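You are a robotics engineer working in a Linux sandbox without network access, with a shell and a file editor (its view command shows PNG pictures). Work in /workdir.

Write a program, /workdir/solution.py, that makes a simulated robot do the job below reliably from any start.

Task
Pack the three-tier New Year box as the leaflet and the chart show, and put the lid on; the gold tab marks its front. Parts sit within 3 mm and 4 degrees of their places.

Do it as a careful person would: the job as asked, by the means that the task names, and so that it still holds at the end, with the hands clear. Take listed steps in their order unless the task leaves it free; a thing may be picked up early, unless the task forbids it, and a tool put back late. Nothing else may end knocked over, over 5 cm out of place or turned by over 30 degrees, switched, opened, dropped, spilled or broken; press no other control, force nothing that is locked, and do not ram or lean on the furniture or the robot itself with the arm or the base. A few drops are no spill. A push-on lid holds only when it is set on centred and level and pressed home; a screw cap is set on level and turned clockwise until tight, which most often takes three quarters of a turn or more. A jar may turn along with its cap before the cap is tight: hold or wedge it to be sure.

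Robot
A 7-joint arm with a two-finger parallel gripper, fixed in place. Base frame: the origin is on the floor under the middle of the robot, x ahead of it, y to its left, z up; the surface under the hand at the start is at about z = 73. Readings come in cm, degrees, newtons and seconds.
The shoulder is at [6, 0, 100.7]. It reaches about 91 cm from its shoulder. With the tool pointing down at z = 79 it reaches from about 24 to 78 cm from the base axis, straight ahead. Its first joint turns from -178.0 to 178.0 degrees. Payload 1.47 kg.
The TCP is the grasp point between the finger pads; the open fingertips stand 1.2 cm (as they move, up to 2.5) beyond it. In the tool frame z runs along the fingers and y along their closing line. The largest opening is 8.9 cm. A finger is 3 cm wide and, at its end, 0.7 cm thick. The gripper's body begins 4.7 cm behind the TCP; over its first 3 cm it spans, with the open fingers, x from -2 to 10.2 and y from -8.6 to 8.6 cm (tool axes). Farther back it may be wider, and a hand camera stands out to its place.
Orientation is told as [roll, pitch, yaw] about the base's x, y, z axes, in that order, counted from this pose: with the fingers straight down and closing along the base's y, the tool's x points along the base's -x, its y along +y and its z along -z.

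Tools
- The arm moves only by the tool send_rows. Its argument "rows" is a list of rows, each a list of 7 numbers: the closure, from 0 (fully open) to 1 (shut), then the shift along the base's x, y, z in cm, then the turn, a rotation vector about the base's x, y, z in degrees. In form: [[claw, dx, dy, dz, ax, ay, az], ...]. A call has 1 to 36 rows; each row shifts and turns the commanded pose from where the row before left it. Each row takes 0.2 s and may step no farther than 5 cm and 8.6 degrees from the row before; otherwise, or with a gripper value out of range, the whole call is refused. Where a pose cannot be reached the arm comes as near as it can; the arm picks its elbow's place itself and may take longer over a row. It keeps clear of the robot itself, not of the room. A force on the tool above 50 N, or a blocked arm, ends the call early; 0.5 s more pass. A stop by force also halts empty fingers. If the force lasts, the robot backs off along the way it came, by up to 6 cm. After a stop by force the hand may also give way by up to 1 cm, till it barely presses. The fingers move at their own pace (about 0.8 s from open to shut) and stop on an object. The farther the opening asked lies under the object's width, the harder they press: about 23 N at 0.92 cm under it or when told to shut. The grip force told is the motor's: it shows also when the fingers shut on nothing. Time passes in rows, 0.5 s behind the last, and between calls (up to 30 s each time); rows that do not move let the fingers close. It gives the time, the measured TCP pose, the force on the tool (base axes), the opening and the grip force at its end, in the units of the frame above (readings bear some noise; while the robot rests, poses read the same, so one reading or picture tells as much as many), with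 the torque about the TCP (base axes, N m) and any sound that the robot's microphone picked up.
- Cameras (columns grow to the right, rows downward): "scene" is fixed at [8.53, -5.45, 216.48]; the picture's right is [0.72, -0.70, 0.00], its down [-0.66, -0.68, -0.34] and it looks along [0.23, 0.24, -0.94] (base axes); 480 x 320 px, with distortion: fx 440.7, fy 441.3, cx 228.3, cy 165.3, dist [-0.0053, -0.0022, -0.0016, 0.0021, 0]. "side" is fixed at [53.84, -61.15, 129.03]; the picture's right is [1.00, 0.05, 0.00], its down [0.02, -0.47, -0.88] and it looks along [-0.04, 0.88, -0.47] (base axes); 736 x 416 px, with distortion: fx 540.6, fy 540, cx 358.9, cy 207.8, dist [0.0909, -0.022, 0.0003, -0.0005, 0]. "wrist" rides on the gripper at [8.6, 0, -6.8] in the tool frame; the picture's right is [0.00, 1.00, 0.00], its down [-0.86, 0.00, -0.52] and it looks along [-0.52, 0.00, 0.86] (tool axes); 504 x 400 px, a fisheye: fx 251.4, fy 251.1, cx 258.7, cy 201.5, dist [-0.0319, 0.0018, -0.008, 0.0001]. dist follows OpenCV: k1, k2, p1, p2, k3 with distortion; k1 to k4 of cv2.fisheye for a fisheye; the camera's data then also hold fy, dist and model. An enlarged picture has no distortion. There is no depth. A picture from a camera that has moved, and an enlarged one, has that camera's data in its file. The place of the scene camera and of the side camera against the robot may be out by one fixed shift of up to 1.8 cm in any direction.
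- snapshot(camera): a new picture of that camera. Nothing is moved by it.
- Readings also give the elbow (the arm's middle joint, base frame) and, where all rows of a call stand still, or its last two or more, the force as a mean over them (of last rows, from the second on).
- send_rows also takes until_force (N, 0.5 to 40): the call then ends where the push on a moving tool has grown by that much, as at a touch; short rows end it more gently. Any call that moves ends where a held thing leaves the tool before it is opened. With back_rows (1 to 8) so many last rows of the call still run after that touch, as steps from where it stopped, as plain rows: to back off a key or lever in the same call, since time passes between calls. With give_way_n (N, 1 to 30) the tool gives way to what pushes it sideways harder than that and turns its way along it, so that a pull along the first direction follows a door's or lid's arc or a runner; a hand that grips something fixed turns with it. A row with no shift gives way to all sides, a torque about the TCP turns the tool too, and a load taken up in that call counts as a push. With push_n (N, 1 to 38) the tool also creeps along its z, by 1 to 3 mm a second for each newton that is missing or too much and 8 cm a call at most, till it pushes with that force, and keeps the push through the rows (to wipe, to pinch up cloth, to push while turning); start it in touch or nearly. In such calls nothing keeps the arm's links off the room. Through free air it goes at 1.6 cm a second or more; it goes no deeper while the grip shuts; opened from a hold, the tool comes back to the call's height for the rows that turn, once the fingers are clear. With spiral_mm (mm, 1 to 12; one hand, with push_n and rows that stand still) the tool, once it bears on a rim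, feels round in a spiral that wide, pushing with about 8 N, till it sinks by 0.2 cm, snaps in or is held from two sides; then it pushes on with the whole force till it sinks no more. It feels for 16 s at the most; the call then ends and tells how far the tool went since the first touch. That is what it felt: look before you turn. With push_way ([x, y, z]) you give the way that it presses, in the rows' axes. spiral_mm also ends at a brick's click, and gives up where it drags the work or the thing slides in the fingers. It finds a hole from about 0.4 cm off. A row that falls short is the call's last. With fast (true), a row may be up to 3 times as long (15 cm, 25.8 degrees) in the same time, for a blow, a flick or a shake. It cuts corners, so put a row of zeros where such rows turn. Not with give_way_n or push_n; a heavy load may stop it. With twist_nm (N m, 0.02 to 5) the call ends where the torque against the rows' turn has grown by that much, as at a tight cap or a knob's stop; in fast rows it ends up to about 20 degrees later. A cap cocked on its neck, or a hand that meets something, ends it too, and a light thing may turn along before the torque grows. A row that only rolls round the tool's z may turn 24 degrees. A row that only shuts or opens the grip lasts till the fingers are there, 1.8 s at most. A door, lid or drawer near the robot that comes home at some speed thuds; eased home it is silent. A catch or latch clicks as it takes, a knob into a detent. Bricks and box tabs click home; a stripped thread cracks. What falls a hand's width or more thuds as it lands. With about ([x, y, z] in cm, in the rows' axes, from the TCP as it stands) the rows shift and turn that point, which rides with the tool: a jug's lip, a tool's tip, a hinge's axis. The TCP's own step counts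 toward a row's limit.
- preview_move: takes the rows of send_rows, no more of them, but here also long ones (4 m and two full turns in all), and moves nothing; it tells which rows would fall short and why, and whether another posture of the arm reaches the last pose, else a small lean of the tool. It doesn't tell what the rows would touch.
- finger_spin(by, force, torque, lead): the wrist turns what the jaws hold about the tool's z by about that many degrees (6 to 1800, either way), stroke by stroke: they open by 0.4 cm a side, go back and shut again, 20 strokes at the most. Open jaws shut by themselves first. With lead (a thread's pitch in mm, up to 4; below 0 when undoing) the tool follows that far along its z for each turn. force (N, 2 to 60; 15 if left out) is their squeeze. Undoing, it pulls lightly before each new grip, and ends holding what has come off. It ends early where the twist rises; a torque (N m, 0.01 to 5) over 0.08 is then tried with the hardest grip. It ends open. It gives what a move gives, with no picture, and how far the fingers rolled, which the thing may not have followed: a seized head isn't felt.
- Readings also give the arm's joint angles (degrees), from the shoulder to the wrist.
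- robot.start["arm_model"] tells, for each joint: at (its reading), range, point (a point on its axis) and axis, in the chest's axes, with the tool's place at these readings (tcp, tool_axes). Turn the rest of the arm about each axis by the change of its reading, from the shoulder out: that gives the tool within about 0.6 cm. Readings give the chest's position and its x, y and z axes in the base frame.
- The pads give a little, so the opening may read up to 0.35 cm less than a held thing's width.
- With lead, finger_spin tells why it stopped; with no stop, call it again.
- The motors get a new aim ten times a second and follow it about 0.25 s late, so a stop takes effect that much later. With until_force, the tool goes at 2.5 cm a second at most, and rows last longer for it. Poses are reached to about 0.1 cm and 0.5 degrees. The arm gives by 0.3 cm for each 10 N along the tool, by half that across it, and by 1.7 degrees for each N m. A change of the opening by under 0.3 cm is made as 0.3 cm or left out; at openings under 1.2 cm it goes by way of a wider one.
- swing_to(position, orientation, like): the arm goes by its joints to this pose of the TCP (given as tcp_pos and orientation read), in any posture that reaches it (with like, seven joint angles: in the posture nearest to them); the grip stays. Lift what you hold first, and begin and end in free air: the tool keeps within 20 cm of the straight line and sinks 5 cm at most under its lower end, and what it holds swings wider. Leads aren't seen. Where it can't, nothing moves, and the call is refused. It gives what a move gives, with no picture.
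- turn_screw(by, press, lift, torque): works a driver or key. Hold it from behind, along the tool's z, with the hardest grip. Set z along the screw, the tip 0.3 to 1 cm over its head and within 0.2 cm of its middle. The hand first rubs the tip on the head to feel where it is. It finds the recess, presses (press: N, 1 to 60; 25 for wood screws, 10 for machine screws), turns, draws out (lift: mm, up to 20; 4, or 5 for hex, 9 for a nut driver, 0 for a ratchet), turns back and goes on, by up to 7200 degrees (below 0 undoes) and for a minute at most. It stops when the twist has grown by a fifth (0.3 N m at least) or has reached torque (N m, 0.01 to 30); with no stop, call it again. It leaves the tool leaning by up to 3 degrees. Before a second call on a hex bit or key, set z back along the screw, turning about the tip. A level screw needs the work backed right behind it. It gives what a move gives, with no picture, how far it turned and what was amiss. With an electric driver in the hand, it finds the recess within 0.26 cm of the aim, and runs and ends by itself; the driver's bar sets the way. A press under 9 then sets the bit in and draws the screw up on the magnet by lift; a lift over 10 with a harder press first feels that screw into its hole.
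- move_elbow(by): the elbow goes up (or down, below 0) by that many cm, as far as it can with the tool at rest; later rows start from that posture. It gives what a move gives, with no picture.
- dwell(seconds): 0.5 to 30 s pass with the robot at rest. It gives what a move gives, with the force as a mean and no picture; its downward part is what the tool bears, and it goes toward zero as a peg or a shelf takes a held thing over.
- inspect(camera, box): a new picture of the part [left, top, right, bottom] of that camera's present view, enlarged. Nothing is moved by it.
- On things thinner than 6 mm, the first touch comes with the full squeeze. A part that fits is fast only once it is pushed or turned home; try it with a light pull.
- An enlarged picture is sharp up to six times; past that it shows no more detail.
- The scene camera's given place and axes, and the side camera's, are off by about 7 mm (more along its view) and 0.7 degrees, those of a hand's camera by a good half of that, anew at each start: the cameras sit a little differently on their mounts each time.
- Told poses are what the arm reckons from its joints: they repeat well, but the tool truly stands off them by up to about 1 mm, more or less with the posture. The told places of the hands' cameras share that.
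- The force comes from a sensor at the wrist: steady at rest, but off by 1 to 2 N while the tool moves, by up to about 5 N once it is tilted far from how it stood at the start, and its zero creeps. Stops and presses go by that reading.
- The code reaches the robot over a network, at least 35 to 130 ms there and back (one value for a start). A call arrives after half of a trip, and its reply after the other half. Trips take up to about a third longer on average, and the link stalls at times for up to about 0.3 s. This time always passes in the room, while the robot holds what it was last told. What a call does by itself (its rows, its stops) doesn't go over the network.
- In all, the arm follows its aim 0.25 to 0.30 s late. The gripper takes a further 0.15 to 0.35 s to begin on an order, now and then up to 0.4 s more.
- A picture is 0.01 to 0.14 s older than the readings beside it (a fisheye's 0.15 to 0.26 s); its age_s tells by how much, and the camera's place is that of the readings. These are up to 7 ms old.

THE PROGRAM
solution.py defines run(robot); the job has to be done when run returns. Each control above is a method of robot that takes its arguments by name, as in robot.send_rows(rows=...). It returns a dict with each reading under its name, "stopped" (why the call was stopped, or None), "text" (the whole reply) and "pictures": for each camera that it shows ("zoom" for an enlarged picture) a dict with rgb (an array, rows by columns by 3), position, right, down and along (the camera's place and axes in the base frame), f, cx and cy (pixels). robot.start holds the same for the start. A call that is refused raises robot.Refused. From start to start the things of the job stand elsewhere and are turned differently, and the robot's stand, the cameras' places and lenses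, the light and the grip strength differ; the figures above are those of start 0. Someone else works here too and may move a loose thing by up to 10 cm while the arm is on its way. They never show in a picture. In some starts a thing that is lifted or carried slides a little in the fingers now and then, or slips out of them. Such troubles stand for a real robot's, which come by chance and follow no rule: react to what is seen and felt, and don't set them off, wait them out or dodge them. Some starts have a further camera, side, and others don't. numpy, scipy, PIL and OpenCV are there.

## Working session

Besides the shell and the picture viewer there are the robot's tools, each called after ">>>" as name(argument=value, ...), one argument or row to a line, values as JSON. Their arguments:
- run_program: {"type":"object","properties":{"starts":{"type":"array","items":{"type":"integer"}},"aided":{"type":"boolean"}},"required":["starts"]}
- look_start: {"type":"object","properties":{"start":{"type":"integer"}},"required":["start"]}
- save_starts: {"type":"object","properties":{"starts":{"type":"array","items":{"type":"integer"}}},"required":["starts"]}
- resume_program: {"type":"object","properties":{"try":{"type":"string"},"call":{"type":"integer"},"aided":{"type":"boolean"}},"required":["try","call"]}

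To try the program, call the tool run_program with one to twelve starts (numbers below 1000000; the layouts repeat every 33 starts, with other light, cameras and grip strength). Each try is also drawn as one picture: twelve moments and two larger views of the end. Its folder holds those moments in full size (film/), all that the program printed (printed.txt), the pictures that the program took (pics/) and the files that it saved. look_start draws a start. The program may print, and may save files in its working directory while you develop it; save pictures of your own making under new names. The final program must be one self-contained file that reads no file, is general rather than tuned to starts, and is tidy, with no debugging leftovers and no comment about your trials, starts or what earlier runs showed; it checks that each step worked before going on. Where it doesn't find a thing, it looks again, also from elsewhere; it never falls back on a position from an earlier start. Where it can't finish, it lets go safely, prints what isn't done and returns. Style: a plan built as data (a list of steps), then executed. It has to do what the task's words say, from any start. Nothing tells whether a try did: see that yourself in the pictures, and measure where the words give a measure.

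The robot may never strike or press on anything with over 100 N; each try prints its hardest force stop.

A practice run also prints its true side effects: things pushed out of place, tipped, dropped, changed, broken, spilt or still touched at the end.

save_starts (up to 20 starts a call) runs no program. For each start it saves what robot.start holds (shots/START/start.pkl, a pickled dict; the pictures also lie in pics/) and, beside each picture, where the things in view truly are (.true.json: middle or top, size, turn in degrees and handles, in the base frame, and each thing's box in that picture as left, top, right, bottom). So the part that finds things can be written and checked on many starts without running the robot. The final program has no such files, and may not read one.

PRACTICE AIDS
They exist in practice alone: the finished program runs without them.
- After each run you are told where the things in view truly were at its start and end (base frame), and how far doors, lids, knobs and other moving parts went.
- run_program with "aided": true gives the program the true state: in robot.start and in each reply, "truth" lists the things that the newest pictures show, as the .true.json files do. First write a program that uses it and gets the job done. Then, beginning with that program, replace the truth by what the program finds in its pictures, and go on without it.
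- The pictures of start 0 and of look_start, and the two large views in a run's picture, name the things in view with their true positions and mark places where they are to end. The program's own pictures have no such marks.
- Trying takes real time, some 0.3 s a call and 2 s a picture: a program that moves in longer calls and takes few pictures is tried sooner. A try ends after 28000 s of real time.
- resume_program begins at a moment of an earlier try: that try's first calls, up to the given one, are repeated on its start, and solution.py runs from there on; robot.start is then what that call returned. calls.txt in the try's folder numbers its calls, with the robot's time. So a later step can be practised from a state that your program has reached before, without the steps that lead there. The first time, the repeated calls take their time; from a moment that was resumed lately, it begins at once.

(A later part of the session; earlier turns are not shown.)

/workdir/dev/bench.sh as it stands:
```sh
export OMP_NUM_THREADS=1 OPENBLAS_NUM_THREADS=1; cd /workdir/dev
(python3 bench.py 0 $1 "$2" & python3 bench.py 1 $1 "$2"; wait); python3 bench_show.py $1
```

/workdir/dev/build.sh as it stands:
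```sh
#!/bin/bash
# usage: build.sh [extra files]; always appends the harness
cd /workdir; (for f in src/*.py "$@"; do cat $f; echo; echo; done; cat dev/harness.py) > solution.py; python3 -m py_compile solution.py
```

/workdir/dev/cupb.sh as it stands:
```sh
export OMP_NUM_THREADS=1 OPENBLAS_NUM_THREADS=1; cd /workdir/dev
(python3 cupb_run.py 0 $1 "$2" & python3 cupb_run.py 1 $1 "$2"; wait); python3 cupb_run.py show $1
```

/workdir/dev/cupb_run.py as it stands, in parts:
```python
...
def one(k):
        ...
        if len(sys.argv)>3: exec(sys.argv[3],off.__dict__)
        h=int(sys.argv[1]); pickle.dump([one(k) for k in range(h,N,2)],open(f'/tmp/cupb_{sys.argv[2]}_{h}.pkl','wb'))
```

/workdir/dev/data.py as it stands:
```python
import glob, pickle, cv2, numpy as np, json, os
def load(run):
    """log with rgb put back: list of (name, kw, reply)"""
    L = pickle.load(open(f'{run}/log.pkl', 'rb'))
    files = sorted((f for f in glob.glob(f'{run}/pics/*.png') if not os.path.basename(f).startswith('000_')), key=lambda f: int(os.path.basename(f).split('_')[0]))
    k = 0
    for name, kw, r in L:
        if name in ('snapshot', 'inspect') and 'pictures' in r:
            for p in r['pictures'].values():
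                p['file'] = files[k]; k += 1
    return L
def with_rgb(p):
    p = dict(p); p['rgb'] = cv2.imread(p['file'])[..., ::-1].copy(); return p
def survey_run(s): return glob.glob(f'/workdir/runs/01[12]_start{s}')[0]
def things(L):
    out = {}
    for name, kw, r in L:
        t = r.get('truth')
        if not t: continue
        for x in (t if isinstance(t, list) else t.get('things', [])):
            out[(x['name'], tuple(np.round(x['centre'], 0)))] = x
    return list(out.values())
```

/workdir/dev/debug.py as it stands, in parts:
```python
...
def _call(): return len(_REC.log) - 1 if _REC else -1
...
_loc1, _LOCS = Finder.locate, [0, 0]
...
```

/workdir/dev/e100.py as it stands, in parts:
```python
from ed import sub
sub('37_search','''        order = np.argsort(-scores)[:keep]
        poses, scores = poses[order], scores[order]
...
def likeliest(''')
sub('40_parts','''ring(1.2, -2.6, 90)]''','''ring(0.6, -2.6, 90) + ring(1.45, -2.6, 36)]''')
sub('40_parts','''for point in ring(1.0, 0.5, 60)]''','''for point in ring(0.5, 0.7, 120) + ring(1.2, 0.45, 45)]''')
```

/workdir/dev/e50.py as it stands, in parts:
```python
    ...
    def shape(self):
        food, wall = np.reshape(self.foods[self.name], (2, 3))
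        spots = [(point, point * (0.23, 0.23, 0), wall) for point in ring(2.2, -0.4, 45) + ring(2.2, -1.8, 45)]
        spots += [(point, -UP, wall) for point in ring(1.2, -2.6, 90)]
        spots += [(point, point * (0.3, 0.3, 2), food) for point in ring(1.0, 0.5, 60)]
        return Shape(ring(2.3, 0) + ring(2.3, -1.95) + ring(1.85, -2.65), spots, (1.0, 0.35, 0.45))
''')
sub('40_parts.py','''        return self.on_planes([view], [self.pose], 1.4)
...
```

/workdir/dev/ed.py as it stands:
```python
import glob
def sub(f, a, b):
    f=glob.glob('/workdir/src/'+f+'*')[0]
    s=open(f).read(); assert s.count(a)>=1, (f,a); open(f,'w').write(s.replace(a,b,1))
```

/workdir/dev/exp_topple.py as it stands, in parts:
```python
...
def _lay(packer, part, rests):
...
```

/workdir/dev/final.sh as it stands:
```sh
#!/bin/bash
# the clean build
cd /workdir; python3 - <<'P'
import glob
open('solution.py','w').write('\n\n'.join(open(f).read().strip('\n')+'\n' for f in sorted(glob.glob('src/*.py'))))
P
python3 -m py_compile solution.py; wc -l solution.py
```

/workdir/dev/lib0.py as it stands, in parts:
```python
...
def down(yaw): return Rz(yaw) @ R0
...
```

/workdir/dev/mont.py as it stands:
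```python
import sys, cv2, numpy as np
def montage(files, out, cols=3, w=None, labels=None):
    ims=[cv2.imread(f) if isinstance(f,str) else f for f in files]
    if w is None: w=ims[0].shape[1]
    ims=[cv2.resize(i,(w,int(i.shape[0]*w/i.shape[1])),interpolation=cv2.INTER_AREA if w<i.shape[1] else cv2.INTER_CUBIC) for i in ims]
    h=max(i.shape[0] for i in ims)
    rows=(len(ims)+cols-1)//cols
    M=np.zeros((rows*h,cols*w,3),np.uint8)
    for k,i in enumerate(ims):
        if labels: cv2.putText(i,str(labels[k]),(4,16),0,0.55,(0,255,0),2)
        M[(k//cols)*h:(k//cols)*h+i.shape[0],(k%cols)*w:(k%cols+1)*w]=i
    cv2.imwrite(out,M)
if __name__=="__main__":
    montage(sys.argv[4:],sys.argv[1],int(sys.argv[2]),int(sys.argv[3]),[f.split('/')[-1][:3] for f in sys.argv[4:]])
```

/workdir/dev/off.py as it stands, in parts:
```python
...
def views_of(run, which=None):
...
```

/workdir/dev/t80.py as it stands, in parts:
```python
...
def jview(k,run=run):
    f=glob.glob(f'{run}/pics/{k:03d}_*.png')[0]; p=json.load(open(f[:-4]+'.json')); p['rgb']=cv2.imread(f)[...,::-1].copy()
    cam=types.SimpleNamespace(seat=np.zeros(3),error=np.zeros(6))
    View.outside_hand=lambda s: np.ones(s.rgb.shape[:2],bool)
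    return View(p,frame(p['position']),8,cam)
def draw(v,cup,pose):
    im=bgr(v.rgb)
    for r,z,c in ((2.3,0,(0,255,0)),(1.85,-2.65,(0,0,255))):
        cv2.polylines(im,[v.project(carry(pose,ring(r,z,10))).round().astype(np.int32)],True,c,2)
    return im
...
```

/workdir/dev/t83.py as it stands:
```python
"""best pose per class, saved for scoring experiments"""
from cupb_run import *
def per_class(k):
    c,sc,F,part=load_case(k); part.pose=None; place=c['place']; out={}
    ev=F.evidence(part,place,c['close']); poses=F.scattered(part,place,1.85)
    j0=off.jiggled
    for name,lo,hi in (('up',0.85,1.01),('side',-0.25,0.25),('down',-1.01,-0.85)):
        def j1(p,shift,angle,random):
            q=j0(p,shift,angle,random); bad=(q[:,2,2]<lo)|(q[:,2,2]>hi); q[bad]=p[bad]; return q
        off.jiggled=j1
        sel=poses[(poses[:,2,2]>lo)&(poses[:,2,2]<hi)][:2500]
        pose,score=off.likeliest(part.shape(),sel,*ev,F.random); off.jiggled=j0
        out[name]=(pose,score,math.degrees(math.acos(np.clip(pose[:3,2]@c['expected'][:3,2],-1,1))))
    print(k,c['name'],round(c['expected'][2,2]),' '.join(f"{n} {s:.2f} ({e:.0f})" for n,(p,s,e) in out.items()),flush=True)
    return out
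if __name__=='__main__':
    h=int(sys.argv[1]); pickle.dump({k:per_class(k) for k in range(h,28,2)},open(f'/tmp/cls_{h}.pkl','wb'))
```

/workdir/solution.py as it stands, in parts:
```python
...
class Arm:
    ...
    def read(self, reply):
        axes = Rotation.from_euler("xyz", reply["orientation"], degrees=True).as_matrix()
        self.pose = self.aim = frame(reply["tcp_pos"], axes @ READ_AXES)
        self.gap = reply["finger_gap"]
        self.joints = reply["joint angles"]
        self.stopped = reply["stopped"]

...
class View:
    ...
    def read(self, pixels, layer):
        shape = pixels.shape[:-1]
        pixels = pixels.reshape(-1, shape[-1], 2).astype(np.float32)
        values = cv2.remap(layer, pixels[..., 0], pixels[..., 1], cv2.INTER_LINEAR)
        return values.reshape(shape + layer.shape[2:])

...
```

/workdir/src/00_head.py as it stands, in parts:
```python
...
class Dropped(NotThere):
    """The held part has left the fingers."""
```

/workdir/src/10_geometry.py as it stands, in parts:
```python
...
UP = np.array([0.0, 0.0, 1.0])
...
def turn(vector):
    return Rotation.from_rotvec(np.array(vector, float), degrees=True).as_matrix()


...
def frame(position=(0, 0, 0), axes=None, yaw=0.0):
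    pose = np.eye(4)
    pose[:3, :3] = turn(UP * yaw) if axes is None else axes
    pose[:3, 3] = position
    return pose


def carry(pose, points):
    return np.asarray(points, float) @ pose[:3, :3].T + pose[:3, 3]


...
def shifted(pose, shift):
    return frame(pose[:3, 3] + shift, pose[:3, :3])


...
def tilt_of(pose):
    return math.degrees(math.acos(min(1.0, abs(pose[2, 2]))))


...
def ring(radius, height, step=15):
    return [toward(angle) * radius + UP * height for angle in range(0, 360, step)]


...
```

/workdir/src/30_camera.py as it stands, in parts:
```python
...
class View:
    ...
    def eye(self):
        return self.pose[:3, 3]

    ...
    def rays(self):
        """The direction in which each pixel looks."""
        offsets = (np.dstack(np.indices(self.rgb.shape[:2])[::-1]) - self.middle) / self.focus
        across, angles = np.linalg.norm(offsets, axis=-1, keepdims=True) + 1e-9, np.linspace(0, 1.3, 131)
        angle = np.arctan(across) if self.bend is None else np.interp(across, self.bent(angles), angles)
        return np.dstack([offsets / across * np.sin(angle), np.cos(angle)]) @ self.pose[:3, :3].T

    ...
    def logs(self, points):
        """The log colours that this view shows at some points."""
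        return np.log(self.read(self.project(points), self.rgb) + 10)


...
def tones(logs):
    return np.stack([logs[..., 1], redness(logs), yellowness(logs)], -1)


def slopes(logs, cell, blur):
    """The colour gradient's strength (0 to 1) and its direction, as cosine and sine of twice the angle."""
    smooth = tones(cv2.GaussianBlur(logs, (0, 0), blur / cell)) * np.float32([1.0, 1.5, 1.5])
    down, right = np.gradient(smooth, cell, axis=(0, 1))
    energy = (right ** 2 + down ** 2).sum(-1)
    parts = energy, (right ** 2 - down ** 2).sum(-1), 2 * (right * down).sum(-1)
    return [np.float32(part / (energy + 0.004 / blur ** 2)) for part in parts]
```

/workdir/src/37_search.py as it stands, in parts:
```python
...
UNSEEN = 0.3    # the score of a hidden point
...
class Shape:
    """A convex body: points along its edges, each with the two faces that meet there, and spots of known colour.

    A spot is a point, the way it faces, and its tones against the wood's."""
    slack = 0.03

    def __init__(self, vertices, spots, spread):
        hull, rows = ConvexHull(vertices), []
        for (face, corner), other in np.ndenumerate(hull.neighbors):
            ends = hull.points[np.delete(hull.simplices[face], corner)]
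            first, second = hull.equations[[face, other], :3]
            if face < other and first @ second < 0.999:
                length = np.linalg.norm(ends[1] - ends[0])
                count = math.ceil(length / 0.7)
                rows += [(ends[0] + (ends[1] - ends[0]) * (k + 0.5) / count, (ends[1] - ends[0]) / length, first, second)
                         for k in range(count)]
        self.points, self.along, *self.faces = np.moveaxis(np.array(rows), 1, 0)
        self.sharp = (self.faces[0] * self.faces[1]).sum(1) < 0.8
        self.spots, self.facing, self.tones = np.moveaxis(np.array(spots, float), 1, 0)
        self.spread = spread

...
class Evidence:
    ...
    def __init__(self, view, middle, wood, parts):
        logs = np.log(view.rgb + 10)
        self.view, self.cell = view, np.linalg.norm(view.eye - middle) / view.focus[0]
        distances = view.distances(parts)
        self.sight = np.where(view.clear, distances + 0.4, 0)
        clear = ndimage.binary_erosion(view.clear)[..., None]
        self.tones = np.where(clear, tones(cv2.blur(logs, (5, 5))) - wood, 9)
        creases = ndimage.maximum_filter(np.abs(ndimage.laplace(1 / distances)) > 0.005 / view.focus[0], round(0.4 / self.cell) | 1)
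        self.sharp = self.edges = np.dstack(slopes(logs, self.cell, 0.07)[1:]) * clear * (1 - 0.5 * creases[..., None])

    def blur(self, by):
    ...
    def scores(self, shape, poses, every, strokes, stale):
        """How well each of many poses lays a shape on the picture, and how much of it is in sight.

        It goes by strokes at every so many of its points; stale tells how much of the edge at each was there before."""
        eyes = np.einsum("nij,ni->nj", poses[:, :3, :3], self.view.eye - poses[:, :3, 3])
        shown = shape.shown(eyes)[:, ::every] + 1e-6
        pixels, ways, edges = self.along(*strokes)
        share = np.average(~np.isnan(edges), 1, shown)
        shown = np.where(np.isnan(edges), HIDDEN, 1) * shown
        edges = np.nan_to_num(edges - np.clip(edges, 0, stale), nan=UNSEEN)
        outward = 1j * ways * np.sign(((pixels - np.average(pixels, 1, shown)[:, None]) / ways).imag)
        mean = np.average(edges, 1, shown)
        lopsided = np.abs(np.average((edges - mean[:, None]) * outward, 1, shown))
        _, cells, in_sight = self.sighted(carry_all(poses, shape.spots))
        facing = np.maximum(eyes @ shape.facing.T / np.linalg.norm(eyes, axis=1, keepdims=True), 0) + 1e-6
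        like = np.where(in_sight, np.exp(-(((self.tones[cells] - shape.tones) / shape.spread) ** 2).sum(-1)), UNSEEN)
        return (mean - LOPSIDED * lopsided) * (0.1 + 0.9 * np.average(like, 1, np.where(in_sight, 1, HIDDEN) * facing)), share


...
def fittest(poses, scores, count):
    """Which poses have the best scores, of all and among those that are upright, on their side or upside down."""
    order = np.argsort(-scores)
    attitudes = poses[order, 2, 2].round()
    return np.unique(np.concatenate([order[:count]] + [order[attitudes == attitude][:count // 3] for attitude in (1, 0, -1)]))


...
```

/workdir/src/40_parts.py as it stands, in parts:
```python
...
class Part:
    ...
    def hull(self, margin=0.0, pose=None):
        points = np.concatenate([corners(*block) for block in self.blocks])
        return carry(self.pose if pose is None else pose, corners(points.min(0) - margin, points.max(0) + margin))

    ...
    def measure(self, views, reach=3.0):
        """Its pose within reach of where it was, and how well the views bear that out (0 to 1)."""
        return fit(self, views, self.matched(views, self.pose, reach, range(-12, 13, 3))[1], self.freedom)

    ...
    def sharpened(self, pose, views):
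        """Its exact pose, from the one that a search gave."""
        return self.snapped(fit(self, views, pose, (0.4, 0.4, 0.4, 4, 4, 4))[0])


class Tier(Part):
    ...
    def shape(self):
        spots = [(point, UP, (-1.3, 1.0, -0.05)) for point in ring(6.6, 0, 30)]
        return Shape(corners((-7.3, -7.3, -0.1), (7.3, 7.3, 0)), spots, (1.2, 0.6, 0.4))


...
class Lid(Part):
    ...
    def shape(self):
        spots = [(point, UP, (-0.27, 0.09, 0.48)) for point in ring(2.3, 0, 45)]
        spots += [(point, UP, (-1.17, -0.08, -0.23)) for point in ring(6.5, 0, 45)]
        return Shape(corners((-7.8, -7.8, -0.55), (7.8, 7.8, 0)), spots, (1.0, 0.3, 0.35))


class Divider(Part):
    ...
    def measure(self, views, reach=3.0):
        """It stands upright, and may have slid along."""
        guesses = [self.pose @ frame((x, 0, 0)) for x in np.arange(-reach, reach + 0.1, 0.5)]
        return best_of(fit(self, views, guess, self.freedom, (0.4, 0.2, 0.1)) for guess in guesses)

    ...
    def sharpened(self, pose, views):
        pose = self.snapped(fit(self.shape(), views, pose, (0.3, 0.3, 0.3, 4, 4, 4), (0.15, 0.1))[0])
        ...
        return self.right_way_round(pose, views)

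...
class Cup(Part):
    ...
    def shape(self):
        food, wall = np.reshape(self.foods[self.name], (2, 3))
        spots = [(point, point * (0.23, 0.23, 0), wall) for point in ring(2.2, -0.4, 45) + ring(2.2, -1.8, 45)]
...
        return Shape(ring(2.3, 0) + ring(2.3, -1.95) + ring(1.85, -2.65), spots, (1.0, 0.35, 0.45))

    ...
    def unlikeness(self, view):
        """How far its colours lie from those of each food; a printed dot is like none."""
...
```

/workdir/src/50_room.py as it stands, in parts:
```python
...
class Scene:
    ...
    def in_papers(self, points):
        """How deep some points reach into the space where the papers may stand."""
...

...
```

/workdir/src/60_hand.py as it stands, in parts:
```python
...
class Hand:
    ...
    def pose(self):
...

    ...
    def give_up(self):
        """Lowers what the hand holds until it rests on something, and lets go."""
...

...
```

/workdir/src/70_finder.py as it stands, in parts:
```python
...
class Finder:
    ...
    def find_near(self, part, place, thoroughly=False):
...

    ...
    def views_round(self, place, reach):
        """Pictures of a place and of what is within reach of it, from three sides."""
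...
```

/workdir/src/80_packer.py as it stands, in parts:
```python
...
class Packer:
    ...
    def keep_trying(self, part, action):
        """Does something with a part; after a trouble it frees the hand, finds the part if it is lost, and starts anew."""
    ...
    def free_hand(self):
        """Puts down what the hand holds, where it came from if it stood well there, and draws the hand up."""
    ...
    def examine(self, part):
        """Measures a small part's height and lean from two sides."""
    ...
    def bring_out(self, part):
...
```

```bash
cd /workdir/dev; cat > e101.py <<'P'
from ed import sub
sub('37_search','[:count // 3]','[:count // 4]')
sub('37_search','''    A spot is a point, the way it faces, and its tones against the wood's."""
    slack = 0.03

    def __init__(self, vertices, spots, spread):''','''    A spot is a point, the way it faces, and its tones against the wood's. No edge runs over a plain one."""
    slack = 0.03

    def __init__(self, vertices, spots, spread, plain_spots=()):''')
sub('37_search','''np.moveaxis(np.array(spots, float), 1, 0)
        self.spread = spread''','''np.moveaxis(np.array([*spots, *plain_spots], float), 1, 0)
        self.plain = np.arange(len(self.spots)) >= len(spots)
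        self.spread = spread''')
sub('37_search','''        self.sharp = self.edges = np.dstack(slopes(logs, self.cell, 0.07)[1:]) * clear * (1 - 0.5 * creases[..., None])
''','''        strength, *edges = slopes(logs, self.cell, 0.07)
        self.sharp = self.edges = np.dstack(edges) * clear * (1 - 0.5 * creases[..., None])
        self.busy = ndimage.maximum_filter(strength, round(0.4 / self.cell) | 1)
''')
sub('37_search','''        like = np.where(in_sight, np.exp(-(((self.tones[cells] - shape.tones) / shape.spread) ** 2).sum(-1)), UNSEEN)
''','''        like = np.exp(-(((self.tones[cells] - shape.tones) / shape.spread) ** 2).sum(-1)) * (1 - shape.plain * self.busy[cells])
        like = np.where(in_sight, like, UNSEEN)
''')
sub('40_parts','''        spots += [(point, -UP, wall) for point in ring(0.6, -2.6, 90) + ring(1.45, -2.6, 36)]
        spots += [(point, point * (0.3, 0.3, 2), food) for point in ring(0.5, 0.7, 120) + ring(1.2, 0.45, 45)]
        return Shape(ring(2.3, 0) + ring(2.3, -1.95) + ring(1.85, -2.65), spots, (1.0, 0.35, 0.45))''','''        spots += [(point, point * (0.3, 0.3, 2), food) for point in ring(1.0, 0.5, 60)]
        bottom = [(point, -0.5 * UP, wall) for point in ring(0.5, -2.6, 120) + ring(1.2, -2.6, 45)]
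        return Shape(ring(2.3, 0) + ring(2.3, -1.95) + ring(1.85, -2.65), spots, (1.0, 0.35, 0.45), bottom)''')
P
python3 e101.py; sed -i 's/pickle.dump({k:per_class(k) for k in range(h,28,2)}/pickle.dump({k:per_class(k) for k in [1,2,3,5,9,15,17,22,24,25,26,27][h::2]}/' t83.py; export OMP_NUM_THREADS=1 OPENBLAS_NUM_THREADS=1; (python3 t83.py 0 & python3 t83.py 1; wait) | sort -n
```

```text
1 carrot -1 up 0.12 (148) side 0.25 (76) down 0.35 (7)
2 carrot 0 up 0.13 (68) side 0.33 (12) down 0.14 (98)
3 chestnut -1 up 0.12 (149) side 0.20 (76) down 0.42 (5)
5 egg roll -1 up 0.28 (158) side 0.19 (101) down 0.32 (29)
9 lotus root 0 up 0.26 (84) side 0.25 (1) down 0.09 (102)
15 egg roll 0 up 0.36 (83) side 0.45 (0) down 0.19 (97)
17 fish cake 0 up 0.18 (70) side 0.47 (9) down 0.23 (93)
22 taro -1 up 0.15 (148) side 0.33 (77) down 0.48 (9)
24 fish cake 0 up 0.17 (66) side 0.29 (6) down 0.25 (96)
25 fish cake 0 up 0.16 (66) side 0.32 (6) down 0.25 (97)
26 fish cake 0 up 0.11 (59) side 0.31 (6) down 0.27 (96)
27 fish cake -1 up 0.13 (148) side 0.26 (76) down 0.50 (4)
```

```bash
cd /workdir/dev; cat > t84.py <<'P'
from t80 import *
ims=[]
for k in (974,1016,1049,1057,1073,1077,1079,1083,1085,1010,1047,1075,968,666):
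    v=jview(k); d=v.rays()[v.rgb.shape[0]//2,v.rgb.shape[1]//2]; p=v.eye+d*(Cup.level-v.eye[2])/d[2]
    cup=Cup('',frame(p)); cup.pose,sup=cup.measure([v]); u=cup.unlikeness(v); b=min(u,key=u.get)
    def band(inner, outer, height): return v.logs(carry(cup.pose, [ring(radius, height, 6) for radius in np.linspace(inner, outer, 7)])).reshape(-1, 3)
    food=band(.5,1.4,.8)
    print(k,np.round(cup.position,1),'sup %.2f'%sup,b,'%.2f'%u[b],'fish %.2f'%u['fish cake'],'std %.2f'%food.std(0).mean(),'mad %.3f'%np.median(np.abs(food-np.median(food,0)),0).mean()); ims.append(draw(v,cup,cup.pose))
montage(ims,'/workdir/view/m.png',7,200)
P
python3 t84.py; grep -h -A1 "measure Cup :" ../runs/041_start13*/printed.txt ../runs/045*/printed.txt ../runs/044*/printed.txt | grep "^ *\[(" | sed "s/.*\[('\([a-z ]*\)', \([0-9.]*\)).*/\2/" | sort -n | awk '{a[int($1*10)]++} END{for(k in a) print k/10, a[k]}' | sort -n | tr '\n' ';'
```

```text
974 [ 75.9 -34.   76.5] sup 0.20 lotus root 0.24 fish 0.69 std 0.17 mad 0.006
1016 [ 76.  -33.8  76.5] sup 0.21 lotus root 0.30 fish 0.76 std 0.19 mad 0.007
1049 [ 81.8 -26.7  76.6] sup 0.43 kelp roll 0.46 fish 0.71 std 0.19 mad 0.007
1057 [ 76.  -33.9  76.6] sup 0.20 lotus root 0.26 fish 0.75 std 0.18 mad 0.007
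1073 [ 95.2 -32.7  77. ] sup 0.39 lotus root 0.34 fish 0.76 std 0.60 mad 0.014
1077 [ 90.1 -20.3  75.3] sup 0.40 taro 9.00 fish 9.00 std 0.01 mad 0.007
1079 [ 83.3 -33.1  76.3] sup 0.56 taro 9.00 fish 9.00 std 0.01 mad 0.008
1083 [84.  -5.7 76.8] sup 0.52 chestnut 0.54 fish 1.62 std 0.21 mad 0.013
1085 [ 83.7 -13.2  76.9] sup 0.57 fish cake 0.49 fish 0.49 std 0.13 mad 0.005
1010 [ 50.9 -18.4  76.7] sup 0.32 lotus root 0.40 fish 0.67 std 0.15 mad 0.047
1047 [ 50.9 -18.4  75.7] sup 0.32 lotus root 0.39 fish 0.67 std 0.14 mad 0.047
1075 [ 51.  -18.4  76.7] sup 0.32 lotus root 0.40 fish 0.67 std 0.14 mad 0.049
968 [ 49.8 -18.4  75.5] sup 0.44 taro 9.00 fish 9.00 std 0.01 mad 0.008
666 [43.6 11.4 75.8] sup 0.52 taro 9.00 fish 9.00 std 0.02 mad 0.016
0 20;0.1 34;0.2 4;0.3 4;0.4 2;9 2;
```

```bash
cd /workdir/dev; cat > t85.py <<'P'
from off import *
from collections import defaultdict
D=defaultdict(list)
for run in sorted(glob.glob('/workdir/runs/03[5-9]_start*')+glob.glob('/workdir/runs/04[0145]_start*')):
    if not os.path.exists(run+'/log.pkl'): continue
    try: L=load(run)
    except Exception as e: continue
    if 'wrist' not in L[0][2]['pictures']: continue
    ks={k:d for k,e in enumerate(L) for d in e[2].get('dbg',[]) if d[0]=='measure' and d[1]=='Cup' and d[2]=='' and d[5]>=0.5 and e[0]=='inspect'}
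    err=[e[2]['camera_error'] for e in L if 'camera_error' in e[2]]
    if not ks or not err: continue
    V,_=views_of(run,set(ks)); V[0].camera.error=err[-1]
    for v in V:
        cup=Cup('',ks[v.call][4]); u=cup.unlikeness(v); b=min(u,key=u.get)
        food=v.logs(carry(cup.pose,[ring(r,.8,6) for r in np.linspace(.5,1.4,7)])).reshape(-1,3)
        D[b if u[b]<0.3 else 'other'].append((np.median(np.abs(food-np.median(food,0)),0).mean(),food.std(0).mean(),u[b]))
for k,a in D.items():
    a=np.array(a); print(k,len(a),'mad',np.round(np.percentile(a[:,0],[0,5,50]),3),'std',np.round(np.percentile(a[:,1],[0,50]),2),'cost',np.round(np.percentile(a[:,2],[50,95,100]),2))
print(np.round(sorted(map(tuple,np.array(D['other'])[:,[0,2]])),3).tolist())
P
python3 t85.py
```

```text
salmon roe 17 mad [0.251 0.255 0.283] std [0.44 0.5 ] cost [0.13 0.21 0.24]
fish cake 21 mad [0.101 0.104 0.199] std [0.2  0.34] cost [0.11 0.23 0.24]
egg roll 19 mad [0.099 0.109 0.203] std [0.23 0.35] cost [0.1  0.19 0.26]
green bean 20 mad [0.12  0.13  0.161] std [0.23 0.31] cost [0.09 0.18 0.19]
chestnut 16 mad [0.138 0.146 0.174] std [0.42 0.47] cost [0.1  0.18 0.2 ]
black bean 23 mad [0.132 0.151 0.186] std [0.4  0.47] cost [0.09 0.2  0.24]
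kelp roll 20 mad [0.129 0.13  0.23 ] std [0.44 0.53] cost [0.11 0.21 0.27]
lotus root 20 mad [0.012 0.014 0.023] std [0.26 0.28] cost [0.11 0.19 0.22]
carrot 19 mad [0.037 0.051 0.069] std [0.26 0.35] cost [0.11 0.18 0.25]
taro 26 mad [0.069 0.073 0.108] std [0.19 0.31] cost [0.12 0.18 0.29]
other 26 mad [0.009 0.01  0.03 ] std [0.02 0.24] cost [0.46 9.   9.  ]
[[0.009, 0.402], [0.01, 0.472], [0.012, 0.521], [0.013, 9.0], [0.013, 9.0], [0.014, 9.0], [0.017, 9.0], [0.017, 9.0], [0.018, 0.56], [0.022, 9.0], [0.022, 9.0], [0.023, 0.713], [0.028, 0.56], [0.032, 0.32], [0.041, 0.424], [0.135, 0.339], [0.155, 0.457], [0.164, 0.33], [0.183, 0.311], [0.192, 0.347], [0.202, 0.31], [0.216, 0.348], [0.228, 0.396], [0.282, 0.311], [0.295, 0.385], [0.302, 0.485]]
```

```bash
cd /workdir/dev; cat > e102.py <<'P'
from ed import sub
sub('70_finder','''            unlike = cup.unlikeness(view)
            poses.append(cup.pose)
            costs.append([min(unlike[part.name], 1.0) for part in loose])
''','''            unlike = cup.unlikeness(view)
            doubt = 0.38 if self.scene.in_papers(cup.hull()) else 0.0  # it may be a dot on the chart
            poses.append(cup.pose)
            costs.append([min(unlike[part.name] + doubt, 1.0) for part in loose])
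''')
P
python3 e102.py; time bash cupb.sh b
```

```text
0 blac 0.56 0 | 1 carr 0.34 0 | 2 carr 0.33 12 | 3 ches 0.42 0 | 4 ches 0.32 0 | 5 egg  0.33 10 | 6 fish 0.56 0 | 7 gree 0.46 0 | 8 kelp 0.45 0 | 9 lotu 0.26 90! | 10 salm 0.33 0 | 11 taro 0.36 0 | 12 blac 0.61 1 | 13 carr 0.52 1 | 14 ches 0.72 0 | 15 egg  0.43 1 | 16 fish 0.64 0 | 17 fish 0.48 1 | 18 gree 0.54 0 | 19 lotu 0.44 0 | 20 salm 0.58 0 | 21 salm 0.47 2 | 22 taro 0.47 0 | 23 taro 0.57 0 | 24 fish 0.25 99! | 25 fish 0.26 161! | 26 fish 0.34 6 | 27 fish 0.50 0
bad 3 time 31.80272821869169
real	7m29.063s
user	14m37.977s
sys	0m4.078s
```

```bash
cd /workdir/dev; cat > e103.py <<'P'
from ed import sub
sub('37_search','''def fittest(poses, scores, count):
    """Which poses have the best scores, of all and among those that are upright, on their side or upside down."""
    order = np.argsort(-scores)
    attitudes = poses[order, 2, 2].round()
    return np.unique(np.concatenate([order[:count]] + [order[attitudes == attitude][:count // 4] for attitude in (1, 0, -1)]))
''','''def on_side(poses):
    return np.abs(poses[:, 2, 2]) < 0.25


def fittest(poses, scores, count):
    """Which poses have the best scores, of all and of those on their side, which look poor until they fit closely."""
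    order = np.argsort(-scores)
    return np.union1d(order[:count], order[on_side(poses[order])][:count // 3])
''')
sub('37_search','''            poses, scores = np.where((new > scores)[:, None, None], trials, poses), np.maximum(new, scores)
''','''            better = (new > scores) & (on_side(trials) == on_side(poses))
            poses[better], scores[better] = trials[better], new[better]
''')
P
python3 e103.py; sed -i 's/\[one(k) for k in range(h,N,2)\]/[one(k) for k in (eval(os.environ.get("KS","0")) or list(range(N)))[h::2]]/' cupb_run.py; time KS="[1,2,3,5,9,15,22,24,25,26,27,10]" bash cupb.sh c
```

```text
1 carr 0.34 0 | 2 carr 0.33 11 | 3 ches 0.42 0 | 5 egg  0.33 10 | 9 lotu 0.26 90! | 10 salm 0.33 0 | 15 egg  0.43 1 | 22 taro 0.47 0 | 24 fish 0.29 6 | 25 fish 0.26 6 | 26 fish 0.29 6 | 27 fish 0.50 0
bad 1 time 31.736424108346302
real	3m16.371s
user	6m17.736s
sys	0m1.745s
```

```bash
cd /workdir/dev; wc -l ../bench/list.txt; ls -lt /tmp/bench_*_0.pkl | head -5; cat bench_show.py; (bash bench.sh new147 > /tmp/bench_new147.txt 2>&1 &) ; sleep 1
```

```text
67 ../bench/list.txt
-rw-r--r-- 1 agent agent 12302 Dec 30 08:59 /tmp/bench_b_0.pkl
-rw-r--r-- 1 agent agent 12302 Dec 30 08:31 /tmp/bench_a_0.pkl
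-rw-r--r-- 1 agent agent  2412 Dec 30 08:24 /tmp/bench_r1_0.pkl
-rw-r--r-- 1 agent agent 10084 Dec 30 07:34 /tmp/bench_s3_0.pkl
-rw-r--r-- 1 agent agent  7778 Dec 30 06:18 /tmp/bench_s4_0.pkl
import pickle,sys,numpy as np
for tag in sys.argv[1:]:
    R=pickle.load(open(f'/tmp/bench_{tag}_0.pkl','rb'))+pickle.load(open(f'/tmp/bench_{tag}_1.pkl','rb'))
    nm=lambda r: r['f'][5:].replace('_0',':')
    print('==',tag,'time %.0f'%np.mean([r['t'] for r in R]))
    print('true ',' '.join('%s %.2f'%(nm(r),r['score']) for r in sorted(R,key=lambda r:r['score']) if r['err']<1.6))
    print('false',' '.join('%s%s %.2f'%(nm(r),'*' if r['dist']<r['reach']*0.9+2 else '',r['score']) for r in sorted(R,key=lambda r:-r['score']) if r['err']>=1.6 and r['bears']))
```

```bash
cd /workdir; cat src/10_geometry.py; dev/final.sh; python3 - <<'P'
import ast,re,collections
s=open('/workdir/solution.py').read(); t=ast.parse(s)
words=collections.Counter(re.findall(r'[A-Za-z_]\w*',s))
names=set()
for n in ast.walk(t):
    if isinstance(n,(ast.FunctionDef,ast.ClassDef)): names.add(n.name)
    if isinstance(n,ast.Name) and isinstance(n.ctx,ast.Store): names.add(n.id)
    if isinstance(n,ast.Attribute) and isinstance(n.ctx,ast.Store): names.add(n.attr)
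    if isinstance(n,ast.alias): names.add(n.asname or n.name)
    if isinstance(n,ast.arg): names.add(n.arg)
used=collections.Counter()
for n in ast.walk(t):
    if isinstance(n,ast.Name) and isinstance(n.ctx,ast.Load): used[n.id]+=1
    if isinstance(n,ast.Attribute) and isinstance(n.ctx,ast.Load): used[n.attr]+=1
print('unused',[n for n in names if not used[n]])
print('longest',max(len(l) for l in s.split('\n')))
P
```

```text
# ---------------------------------------------------------------- geometry

UP = np.array([0.0, 0.0, 1.0])
FINGERS_DOWN = np.diag([1.0, -1.0, -1.0])


def wrap(angle, period=360.0):
    return (angle + period / 2) % period - period / 2


def toward(angle):
    return np.array([math.cos(math.radians(angle)), math.sin(math.radians(angle)), 0.0])


def bearing(vector):
    return math.degrees(math.atan2(vector[1], vector[0]))


def turn(vector):
    return Rotation.from_rotvec(np.array(vector, float), degrees=True).as_matrix()


def turn_of(matrix):
    return Rotation.from_matrix(matrix).as_rotvec(degrees=True)


def frame(position=(0, 0, 0), axes=None, yaw=0.0):
    pose = np.eye(4)
    pose[:3, :3] = turn(UP * yaw) if axes is None else axes
    pose[:3, 3] = position
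    return pose


def carry(pose, points):
    return np.asarray(points, float) @ pose[:3, :3].T + pose[:3, 3]


def carry_all(poses, points):
    return points @ poses[:, :3, :3].transpose(0, 2, 1) + poses[:, None, :3, 3]


def shifted(pose, shift):
    return frame(pose[:3, 3] + shift, pose[:3, :3])


def raised(pose, height):
    return shifted(pose, UP * max(0.0, height - pose[2, 3]))


def turned(pose, yaw):
    return pose @ frame(yaw=yaw)


def nudged(pose, step):
    """The pose moved by a shift and a turn, both in its own axes."""
    return pose @ frame(step[:3], turn(step[3:]))


def yaw_of(pose):
    return bearing(pose[:3, 0])


def tilt_of(pose):
    return math.degrees(math.acos(min(1.0, abs(pose[2, 2]))))


def levelled(pose, within):
    """The pose with its steepest axis set plumb, if that leans by less than so much."""
    axis = max(np.r_[pose[:3, :3].T, -pose[:3, :3].T], key=lambda axis: axis[2])
    lean = math.degrees(math.acos(min(1.0, axis[2])))
    return frame(pose[:3, 3], turn(lean_toward(bearing(axis), lean)) @ pose[:3, :3]) if lean < within else pose


def apart(a, b):
    return math.hypot(a[0] - b[0], a[1] - b[1])


def angle_between(a, b):
    return float(np.linalg.norm(turn_of(a[:3, :3].T @ b[:3, :3])))


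def backed(hand, by):
    """A hand pose moved level, away from its camera's side."""
    return shifted(hand, -toward(heading_and_lean(hand)[0]) * by)


def hand_at(position, heading, lean=(0, 0, 0)):
    """A hand pose: its camera stands toward heading, and lean turns it from the vertical."""
    return frame(position, turn(lean) @ turn(UP * heading) @ FINGERS_DOWN)


def lean_toward(direction, angle):
    """The lean that swings the fingertips toward a direction."""
    return toward(direction - 90) * angle


def heading_and_lean(hand):
    axis = np.cross(-UP, hand[:3, 2])
    lean = axis / max(np.linalg.norm(axis), 1e-9) * tilt_of(hand)
    return bearing(turn(-lean) @ hand[:3, 0]), lean


def ring(radius, height, step=15):
    return [toward(angle) * radius + UP * height for angle in range(0, 360, step)]


def corners(low, high):
    return np.array(list(itertools.product(*zip(low, high))), float)


def distance_to(body, points):
    """How far points lie from the footprint of a body, which is given by its corners."""
    middle, size, yaw = cv2.minAreaRect(np.float32(body[:, :2]))
    local = (points[..., :2] - middle) @ turn(UP * yaw)[:2, :2]
    return np.linalg.norm(np.maximum(np.abs(local) - np.divide(size, 2), 0), axis=-1)


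def clearance(points, pose, blocks, most):
    """How near some points come to the blocks of a body at a pose; most, if they stay farther off."""
    local, blocks = carry(np.linalg.inv(pose), points), np.array(blocks, float)
    local = local[((local > blocks.min((0, 1)) - most) & (local < blocks.max((0, 1)) + most)).all(1)]
    beyond = np.abs(local[:, None] - blocks.mean(1)) - np.ptp(blocks, axis=1) / 2
    return np.linalg.norm(np.maximum(beyond, 0), axis=-1).min(initial=most)


def skin(blocks, spacing=0.6):
    """Points all over the faces of some blocks."""
    points = []
    for low, high in blocks:
        grid = np.stack(np.meshgrid(*[np.linspace(a, b, 2 + int(abs(b - a) / spacing)) for a, b in zip(low, high)]), -1)
        outer = np.ones(grid.shape[:3], bool)
        outer[1:-1, 1:-1, 1:-1] = False
        points.append(grid[outer])
    return np.concatenate(points)
2286 solution.py
unused ['run', '__init__', '_']
longest 145
```

```bash
cd /workdir/dev; for i in $(seq 56); do [ -s /tmp/bench_new147.txt ] && break; sleep 10; done; cat /tmp/bench_new147.txt | cut -c1-1500
```

```text
== new147 time 16
true  82:392 0.17 82:131 0.20 82:362 0.21 82:143 0.22 77:205 0.22 81:204 0.24 79:127 0.26 77:185 0.30 78:606 0.30 77:118 0.30 79:128 0.30 79:355 0.30 79:020 0.31 77:611 0.31 80:139 0.31 77:143 0.32 79:222 0.32 79:123 0.32 79:174 0.32 77:396 0.32 77:402 0.33 79:388 0.34 79:122 0.34 79:014 0.34 78:631 0.35 79:111 0.36 78:130 0.37 77:124 0.37 78:124 0.38 82:356 0.38 77:118 0.38 77:124 0.39 79:109 0.41 78:100 0.44 79:103 0.47 82:098 0.48 77:575 0.51 78:453 0.60 78:271 0.60 80:102 0.64 77:359 0.68 77:549 0.70
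false 80:163 0.33 77:259 0.29 78:136 0.29 77:167 0.24 78:769 0.22 80:201 0.21 80:295 0.21 79:056 0.21 78:643 0.19 82:398 0.19 78:655 0.18 79:044 0.18 79:115 0.16 79:343 0.14 79:068 0.14 78:793 0.12 79:133 0.12 77:173 0.11 78:787 0.11 77:191 0.10 77:265 0.09 80:169 0.08 79:121 0.08 82:137* 0.07 82:149 0.06
```

```bash
cd /workdir/dev; python3 bench_show.py b | cut -c1-1200; wc -l ../solution.py; tail -3 ../solution.py
```

```text
== b time 13
true  82:392 0.17 82:362 0.19 82:131 0.20 77:118 0.22 82:143 0.22 79:127 0.23 81:204 0.24 79:128 0.30 77:185 0.30 77:611 0.31 79:020 0.31 80:139 0.31 77:143 0.31 79:388 0.32 79:222 0.32 77:396 0.32 79:174 0.33 79:123 0.33 79:355 0.33 77:402 0.33 79:014 0.33 79:122 0.34 78:631 0.35 82:356 0.36 79:111 0.36 78:130 0.36 78:124 0.37 77:124 0.38 77:118 0.38 77:124 0.40 78:100 0.43 79:109 0.45 79:103 0.45 82:098 0.49 77:575 0.51 78:453 0.60 78:271 0.61 80:102 0.65 77:359 0.67 77:549 0.69
false 80:163 0.34 77:259 0.30 78:606* 0.29 78:136 0.28 77:167 0.23 80:295 0.23 77:205 0.23 79:056 0.22 80:201 0.21 78:769 0.21 78:643 0.19 82:398 0.18 79:044 0.18 78:655 0.17 79:133 0.16 79:115 0.15 79:343 0.14 79:068 0.13 78:787 0.12 78:793 0.12 77:173 0.11 77:191 0.10 80:169 0.09 77:265 0.08 82:137* 0.08 79:121 0.07 82:149 0.06
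2286 ../solution.py
        packer.free_hand()
    except Trouble:
        packer.hand.give_up()
```

```bash
cd /workdir; for s in 148 152; do grep -E "retrace Cup|SKIP" runs/045_start$s/printed.txt | cut -c1-150; done; cat > dev/exp_right.py <<'P'
# ---- topple cups, then let the program right them
def _right(packer):
    rnd = np.random.default_rng(int(1e5 * abs(packer.hand.camera.error[0])))
    for food in ["fish cake", "egg roll", "lotus root"] + list(rnd.choice(["taro", "carrot", "kelp roll", "black bean", "chestnut", "green bean", "salmon roe"], 2, replace=False)):
        part = packer.scene.parts[food]
        try:
            try: packer.examine(part)
            except NotThere: packer.finder.find_near(part, part.middle); packer.examine(part)
            stood = part.pose
            _lay(packer, part, [(0, 76, 0), (0, -76, 0)])
            if rnd.random() < 0.5:
                ax = part.pose[:3, 2]; part.pose = frame(part.middle, turn(np.cross(UP, ax) / np.linalg.norm(np.cross(UP, ax)) * (90 - tilt_of(part.pose)))) @ frame(-part.middle) @ part.pose
                part.pose = part.sharpened(part.pose, packer.finder.views_round(part.middle, 5.5))
                _lay(packer, part, [(0, 162, 0), (0, -162, 0), (0, 180, 0)])
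        except Trouble as e:
            print("SKIP", food, e)
            try: packer.free_hand()
            except Trouble: packer.hand.give_up()
        part.stood, part.sure, first = stood, Cup.sure, [True]
        part.pose = shifted(part.pose, rnd.normal(0, 2.5, 3) * (1, 1, 0))
        def action(part):
            if first: first.pop(); raise Dropped("TOPPLED")
            packer.bring_out(part)
        c0 = _call(); _LOCS[:] = 0, 0
        try: packer.keep_trying(part, action); packer.examine(part); print("RIGHTED", food, _call() - c0)
        except Trouble as e: print("FAILED", food, e, _call() - c0); packer.free_hand()
PLAN = PLAN[:1] + [("right", _right, ())]
P
dev/build.sh dev/debug.py dev/exp_topple.py dev/exp_right.py dev/state.py
```

```text
SKIP taro the taro is not where it was
SKIP salmon roe no way
SKIP fish cake the fish cake is not where it was
SKIP egg roll the fingers did not get hold of the egg roll
SKIP carrot the carrot is not where it was
SKIP lotus root no way
SKIP kelp roll the kelp roll slipped out of the fingers
SKIP black bean no way
SKIP chestnut the chestnut is not where it was
```

>>> run_program(
  starts=[149,151,153],
  aided=true,
)

```text
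start 149: the program ran to its end; ended at 1415 s after 580 calls; force stops 0; side effects: none; picture: runs/046_start149/film.png
truly, at the start (base frame, cm): footed bottom tier middle [59.3, 5.3, 76.5], turned -89.0 degrees; lacquer tier middle [46.9, 26.0, 75.9], turned 168.0 degrees; lacquer tier middle [65.8, 26.0, 75.9], turned -90.0 degrees; lacquer lid middle [68.3, 43.6, 74.6], turned -180.0 degrees; long divider middle [55.0, 48.8, 75.6], turned -82.0 degrees; long divider middle [52.0, 48.4, 75.6], turned -82.0 degrees; long divider middle [49.0, 48.0, 75.6], turned -82.0 degrees; long divider middle [46.0, 47.6, 75.6], turned -82.0 degrees; long divider middle [43.1, 47.2, 75.6], turned -82.0 degrees; short divider middle [40.1, 47.0, 75.6], turned -82.0 degrees; taro cup middle [48.7, -8.2, 75.8], turned 110.0 degrees; carrot cup middle [59.8, -35.2, 75.8], turned -27.0 degrees; lotus root cup middle [40.0, -9.3, 74.8], turned 156.0 degrees; kelp roll cup middle [76.7, -17.3, 74.8], turned -151.0 degrees; black bean cup middle [59.9, -28.0, 75.8], turned 86.0 degrees; chestnut cup middle [41.8, 5.3, 74.8], turned -48.0 degrees
truly, at the end (base frame, cm): footed bottom tier middle [59.3, 5.3, 76.5], turned -89.0 degrees; lacquer tier middle [46.9, 26.0, 75.9], turned 168.0 degrees; lacquer tier middle [65.8, 26.0, 75.9], turned -90.0 degrees; lacquer lid middle [68.3, 43.6, 74.6], turned -180.0 degrees; long divider middle [55.0, 48.8, 75.6], turned -82.0 degrees; long divider middle [52.0, 48.4, 75.6], turned -82.0 degrees; long divider middle [49.0, 48.0, 75.6], turned -82.0 degrees; long divider middle [46.0, 47.6, 75.6], turned -82.0 degrees; long divider middle [43.1, 47.2, 75.6], turned -82.0 degrees; short divider middle [40.1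, 47.0, 75.6], turned -82.0 degrees; taro cup middle [49.1, -8.0, 75.8], turned 110.0 degrees; carrot cup middle [59.9, -35.2, 75.8], turned -28.0 degrees; lotus root cup middle [53.0, -27.1, 75.8], turned -131.0 degrees; kelp roll cup middle [42.4, -21.8, 74.8], turned -107.0 degrees; black bean cup middle [60.1, -28.0, 75.8], turned 86.0 degrees; chestnut cup middle [44.0, -1.7, 74.8], turned 167.0 degrees

start 151: the program ran to its end; ended at 1244 s after 542 calls; force stops 0; side effects: none; picture: runs/046_start151/film.png
truly, at the start (base frame, cm): footed bottom tier middle [51.4, 0.9, 76.5], turned -178.0 degrees; lacquer tier middle [40.1, 20.1, 75.9], turned -91.0 degrees; lacquer tier middle [63.8, 24.4, 75.9], turned 94.0 degrees; lacquer lid middle [61.5, 50.9, 74.6], turned -178.0 degrees; long divider middle [49.4, 42.0, 75.6], turned -84.0 degrees; long divider middle [46.5, 41.6, 75.6], turned -84.0 degrees; long divider middle [43.5, 41.3, 75.6], turned -84.0 degrees; long divider middle [40.5, 41.0, 75.6], turned -84.0 degrees; long divider middle [37.5, 40.7, 75.6], turned -84.0 degrees; short divider middle [34.5, 40.5, 75.6], turned -84.0 degrees; taro cup middle [76.0, -19.6, 74.8], turned 103.0 degrees; carrot cup middle [45.5, -30.9, 75.8], turned -170.0 degrees; lotus root cup middle [60.8, -33.2, 75.8], turned 132.0 degrees; kelp roll cup middle [59.7, -15.2, 75.8], turned 78.0 degrees; black bean cup middle [52.9, -22.9, 75.8], turned -43.0 degrees; chestnut cup middle [68.4, -21.2, 74.8], turned -84.0 degrees
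truly, at the end (base frame, cm): footed bottom tier middle [51.4, 0.9, 76.5], turned -178.0 degrees; lacquer tier middle [40.1, 20.1, 75.9], turned -91.0 degrees; lacquer tier middle [63.8, 24.4, 75.9], turned 94.0 degrees; lacquer lid middle [61.5, 50.9, 74.6], turned -178.0 degrees; long divider middle [49.4, 42.0, 75.6], turned -84.0 degrees; long divider middle [46.5, 41.6, 75.6], turned -84.0 degrees; long divider middle [43.5, 41.3, 75.6], turned -84.0 degrees; long divider middle [40.5, 41.0, 75.6], turned -84.0 degrees; long divider middle [37.5, 40.7, 75.6], turned -84.0 degrees; short divider middle [34.5, 40.5, 75.6], turned -84.0 degrees; taro cup middle [52.0, -35.8, 75.8], turned 93.0 degrees; carrot cup middle [45.5, -30.9, 75.8], turned -170.0 degrees; lotus root cup middle [45.0, -39.1, 75.8], turned 168.0 degrees; kelp roll cup middle [59.7, -15.2, 75.8], turned 78.0 degrees; black bean cup middle [52.9, -22.9, 75.8], turned -43.0 degrees; chestnut cup middle [68.4, -21.2, 74.8], turned -84.0 degrees

start 153: the program ran to its end; ended at 1286 s after 552 calls; force stops 0; side effects: none; picture: runs/046_start153/film.png
truly, at the start (base frame, cm): footed bottom tier middle [56.7, 12.6, 76.5], turned -89.0 degrees; lacquer tier middle [43.0, 31.4, 75.9], turned -93.0 degrees; lacquer tier middle [62.0, 31.4, 75.9], turned -89.0 degrees; lacquer lid middle [60.3, 52.7, 74.6], turned -93.0 degrees; long divider middle [48.3, 51.4, 75.6], turned -95.0 degrees; long divider middle [45.3, 51.6, 75.6], turned -95.0 degrees; long divider middle [42.3, 51.9, 75.6], turned -95.0 degrees; long divider middle [39.3, 52.1, 75.6], turned -95.0 degrees; long divider middle [36.3, 52.3, 75.6], turned -95.0 degrees; short divider middle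 [33.3, 52.8, 75.6], turned -95.0 degrees; taro cup middle [61.1, -17.3, 75.8], turned 159.0 degrees; carrot cup middle [72.5, -9.7, 74.8], turned -174.0 degrees; lotus root cup middle [37.2, 11.2, 74.8], turned 72.0 degrees; kelp roll cup middle [57.2, -43.5, 74.8], turned -19.0 degrees; black bean cup middle [35.5, -0.9, 74.8], turned 95.0 degrees; chestnut cup middle [33.9, -21.6, 74.8], turned -130.0 degrees
truly, at the end (base frame, cm): footed bottom tier middle [56.7, 12.6, 76.5], turned -89.0 degrees; lacquer tier middle [43.0, 31.4, 75.9], turned -93.0 degrees; lacquer tier middle [62.0, 31.4, 75.9], turned -89.0 degrees; lacquer lid middle [60.3, 52.7, 74.6], turned -93.0 degrees; long divider middle [48.3, 51.4, 75.6], turned -95.0 degrees; long divider middle [45.3, 51.6, 75.6], turned -95.0 degrees; long divider middle [42.3, 51.9, 75.6], turned -95.0 degrees; long divider middle [39.3, 52.1, 75.6], turned -95.0 degrees; long divider middle [36.3, 52.3, 75.6], turned -95.0 degrees; short divider middle [33.3, 52.8, 75.6], turned -95.0 degrees; taro cup middle [55.4, -15.5, 75.8], turned 163.0 degrees; carrot cup middle [72.5, -9.7, 74.8], turned -174.0 degrees; lotus root cup middle [60.5, -10.2, 75.8], turned 43.0 degrees; kelp roll cup middle [57.2, -43.5, 74.8], turned -19.0 degrees; black bean cup middle [35.5, -0.9, 74.8], turned 95.0 degrees; chestnut cup middle [33.9, -21.6, 74.8], turned -130.0 degrees
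```

```bash
cd /workdir; for s in 149 151 153; do echo == $s; grep -E "retrace Cup|SKIP|RIGHTED|FAILED|LOCATED|^[a-z ]*: |DRAG" runs/046_start$s/printed.txt | grep -v "^done" | sed -E 's/retrace Cup ([a-z ]*): at.*tilt ([0-9.]*) d.*sup/rt \2/; s/LOCATED [a-z ]* middle \[[^]]*\] up \[[^]]* ([-0-9.]+) *\] score/L up \1/; s/truth.*, ([0-9]+)\)/T\1/; s/ +/ /g' | cut -c1-80 | tr '\n' '|'; echo; done
```

```text
== 149
fish cake: TOPPLED| [126] L up 0. 0.35 truth None| [128] rt 89.8 0.44|fish cake: the fish cake is not where it was| [162] L up 0. 0.37 truth None| [164] rt 89.8 0.47|RIGHTED fish cake 94|egg roll: TOPPLED| [232] L up -0. 0.44 truth None| [234] rt 90.0 0.87|RIGHTED egg roll 58|lotus root: TOPPLED| [304] L up -1. 0.59 T180| [306] rt 0.0 0.52| [349] L up 0. 0.49 T90| [351] rt 90.0 0.76|RIGHTED lotus root 101| [396] rt 89.9 0.28|chestnut: TOPPLED| [438] L up -1. 0.70 truth None| [440] rt 0.0 0.70| [482] L up 0. 0.47 T90| [484] rt 90.0 0.73|RIGHTED chestnut 102|kelp roll: TOPPLED| [554] L up 0. 0.51 T90| [556] rt 90.0 0.72|RIGHTED kelp roll 58|
== 151
SKIP fish cake the fingers met something beside the fish cake|fish cake: TOPPLED|RIGHTED fish cake 14|egg roll: TOPPLED| [157] L up 0. 0.53 truth None| [159] rt 90.0 0.93|RIGHTED egg roll 62| [203] rt 90.0 0.22|lotus root: TOPPLED| [250] L up -1. 0.35 T180| [252] rt 0.0 0.42|lotus root: the lotus root is not where it was| [288] L up -1. 0.35 T180| [290] rt 0.0 0.42| [334] L up -0. 0.39 T90| [337] rt 90.0 0.64|RIGHTED lotus root 146|taro: TOPPLED| [407] L up 0. 0.49 T90| [409] rt 90.0 0.86|taro: the taro slipped out of the fingers| [447] L up -0. 0.50 T90| [449] rt 90.0 0.84|RIGHTED taro 98|green bean: TOPPLED| [517] L up 0. 0.60 truth None| [520] rt 90.0 0.79|RIGHTED green bean 57|
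== 153
 [110] L up -0. 0.51 truth None| [132] rt 90.0 0.34|fish cake: TOPPLED| [174] L up -1. 0.40 truth None| [176] rt 0.0 0.39|fish cake: the fish cake is not where it was| [210] L up -1. 0.41 truth None| [212] rt 0.0 0.29|fish cake: the fish cake is not where it was| [248] L up -1. 0.41 truth None| [250] rt 0.0 0.27|fish cake: the fish cake is not where it was| [284] L up -1. 0.40 truth None| [286] rt 0.0 0.24|fish cake: the fish cake is not where it was|FAILED fish cake the fish cake is not where it was 146|egg roll: TOPPLED| [338] L up -0. 0.52 truth None| [340] rt 90.0 0.91|RIGHTED egg roll 60|lotus root: TOPPLED| [410] L up -0. 0.49 T90| [412] rt 90.0 0.82|lotus root: the arm did not get to its goal|RIGHTED lotus root 51|SKIP taro the fingers did not get hold of the taro|taro: TOPPLED|RIGHTED taro 14| [488] L up -0. 0.53 truth None|SKIP green bean the green bean is not where it was|green bean: TOPPLED| [528] L up 0. 0.53 truth None| [530] rt 90.0 0.91|RIGHTED green bean 56|
```

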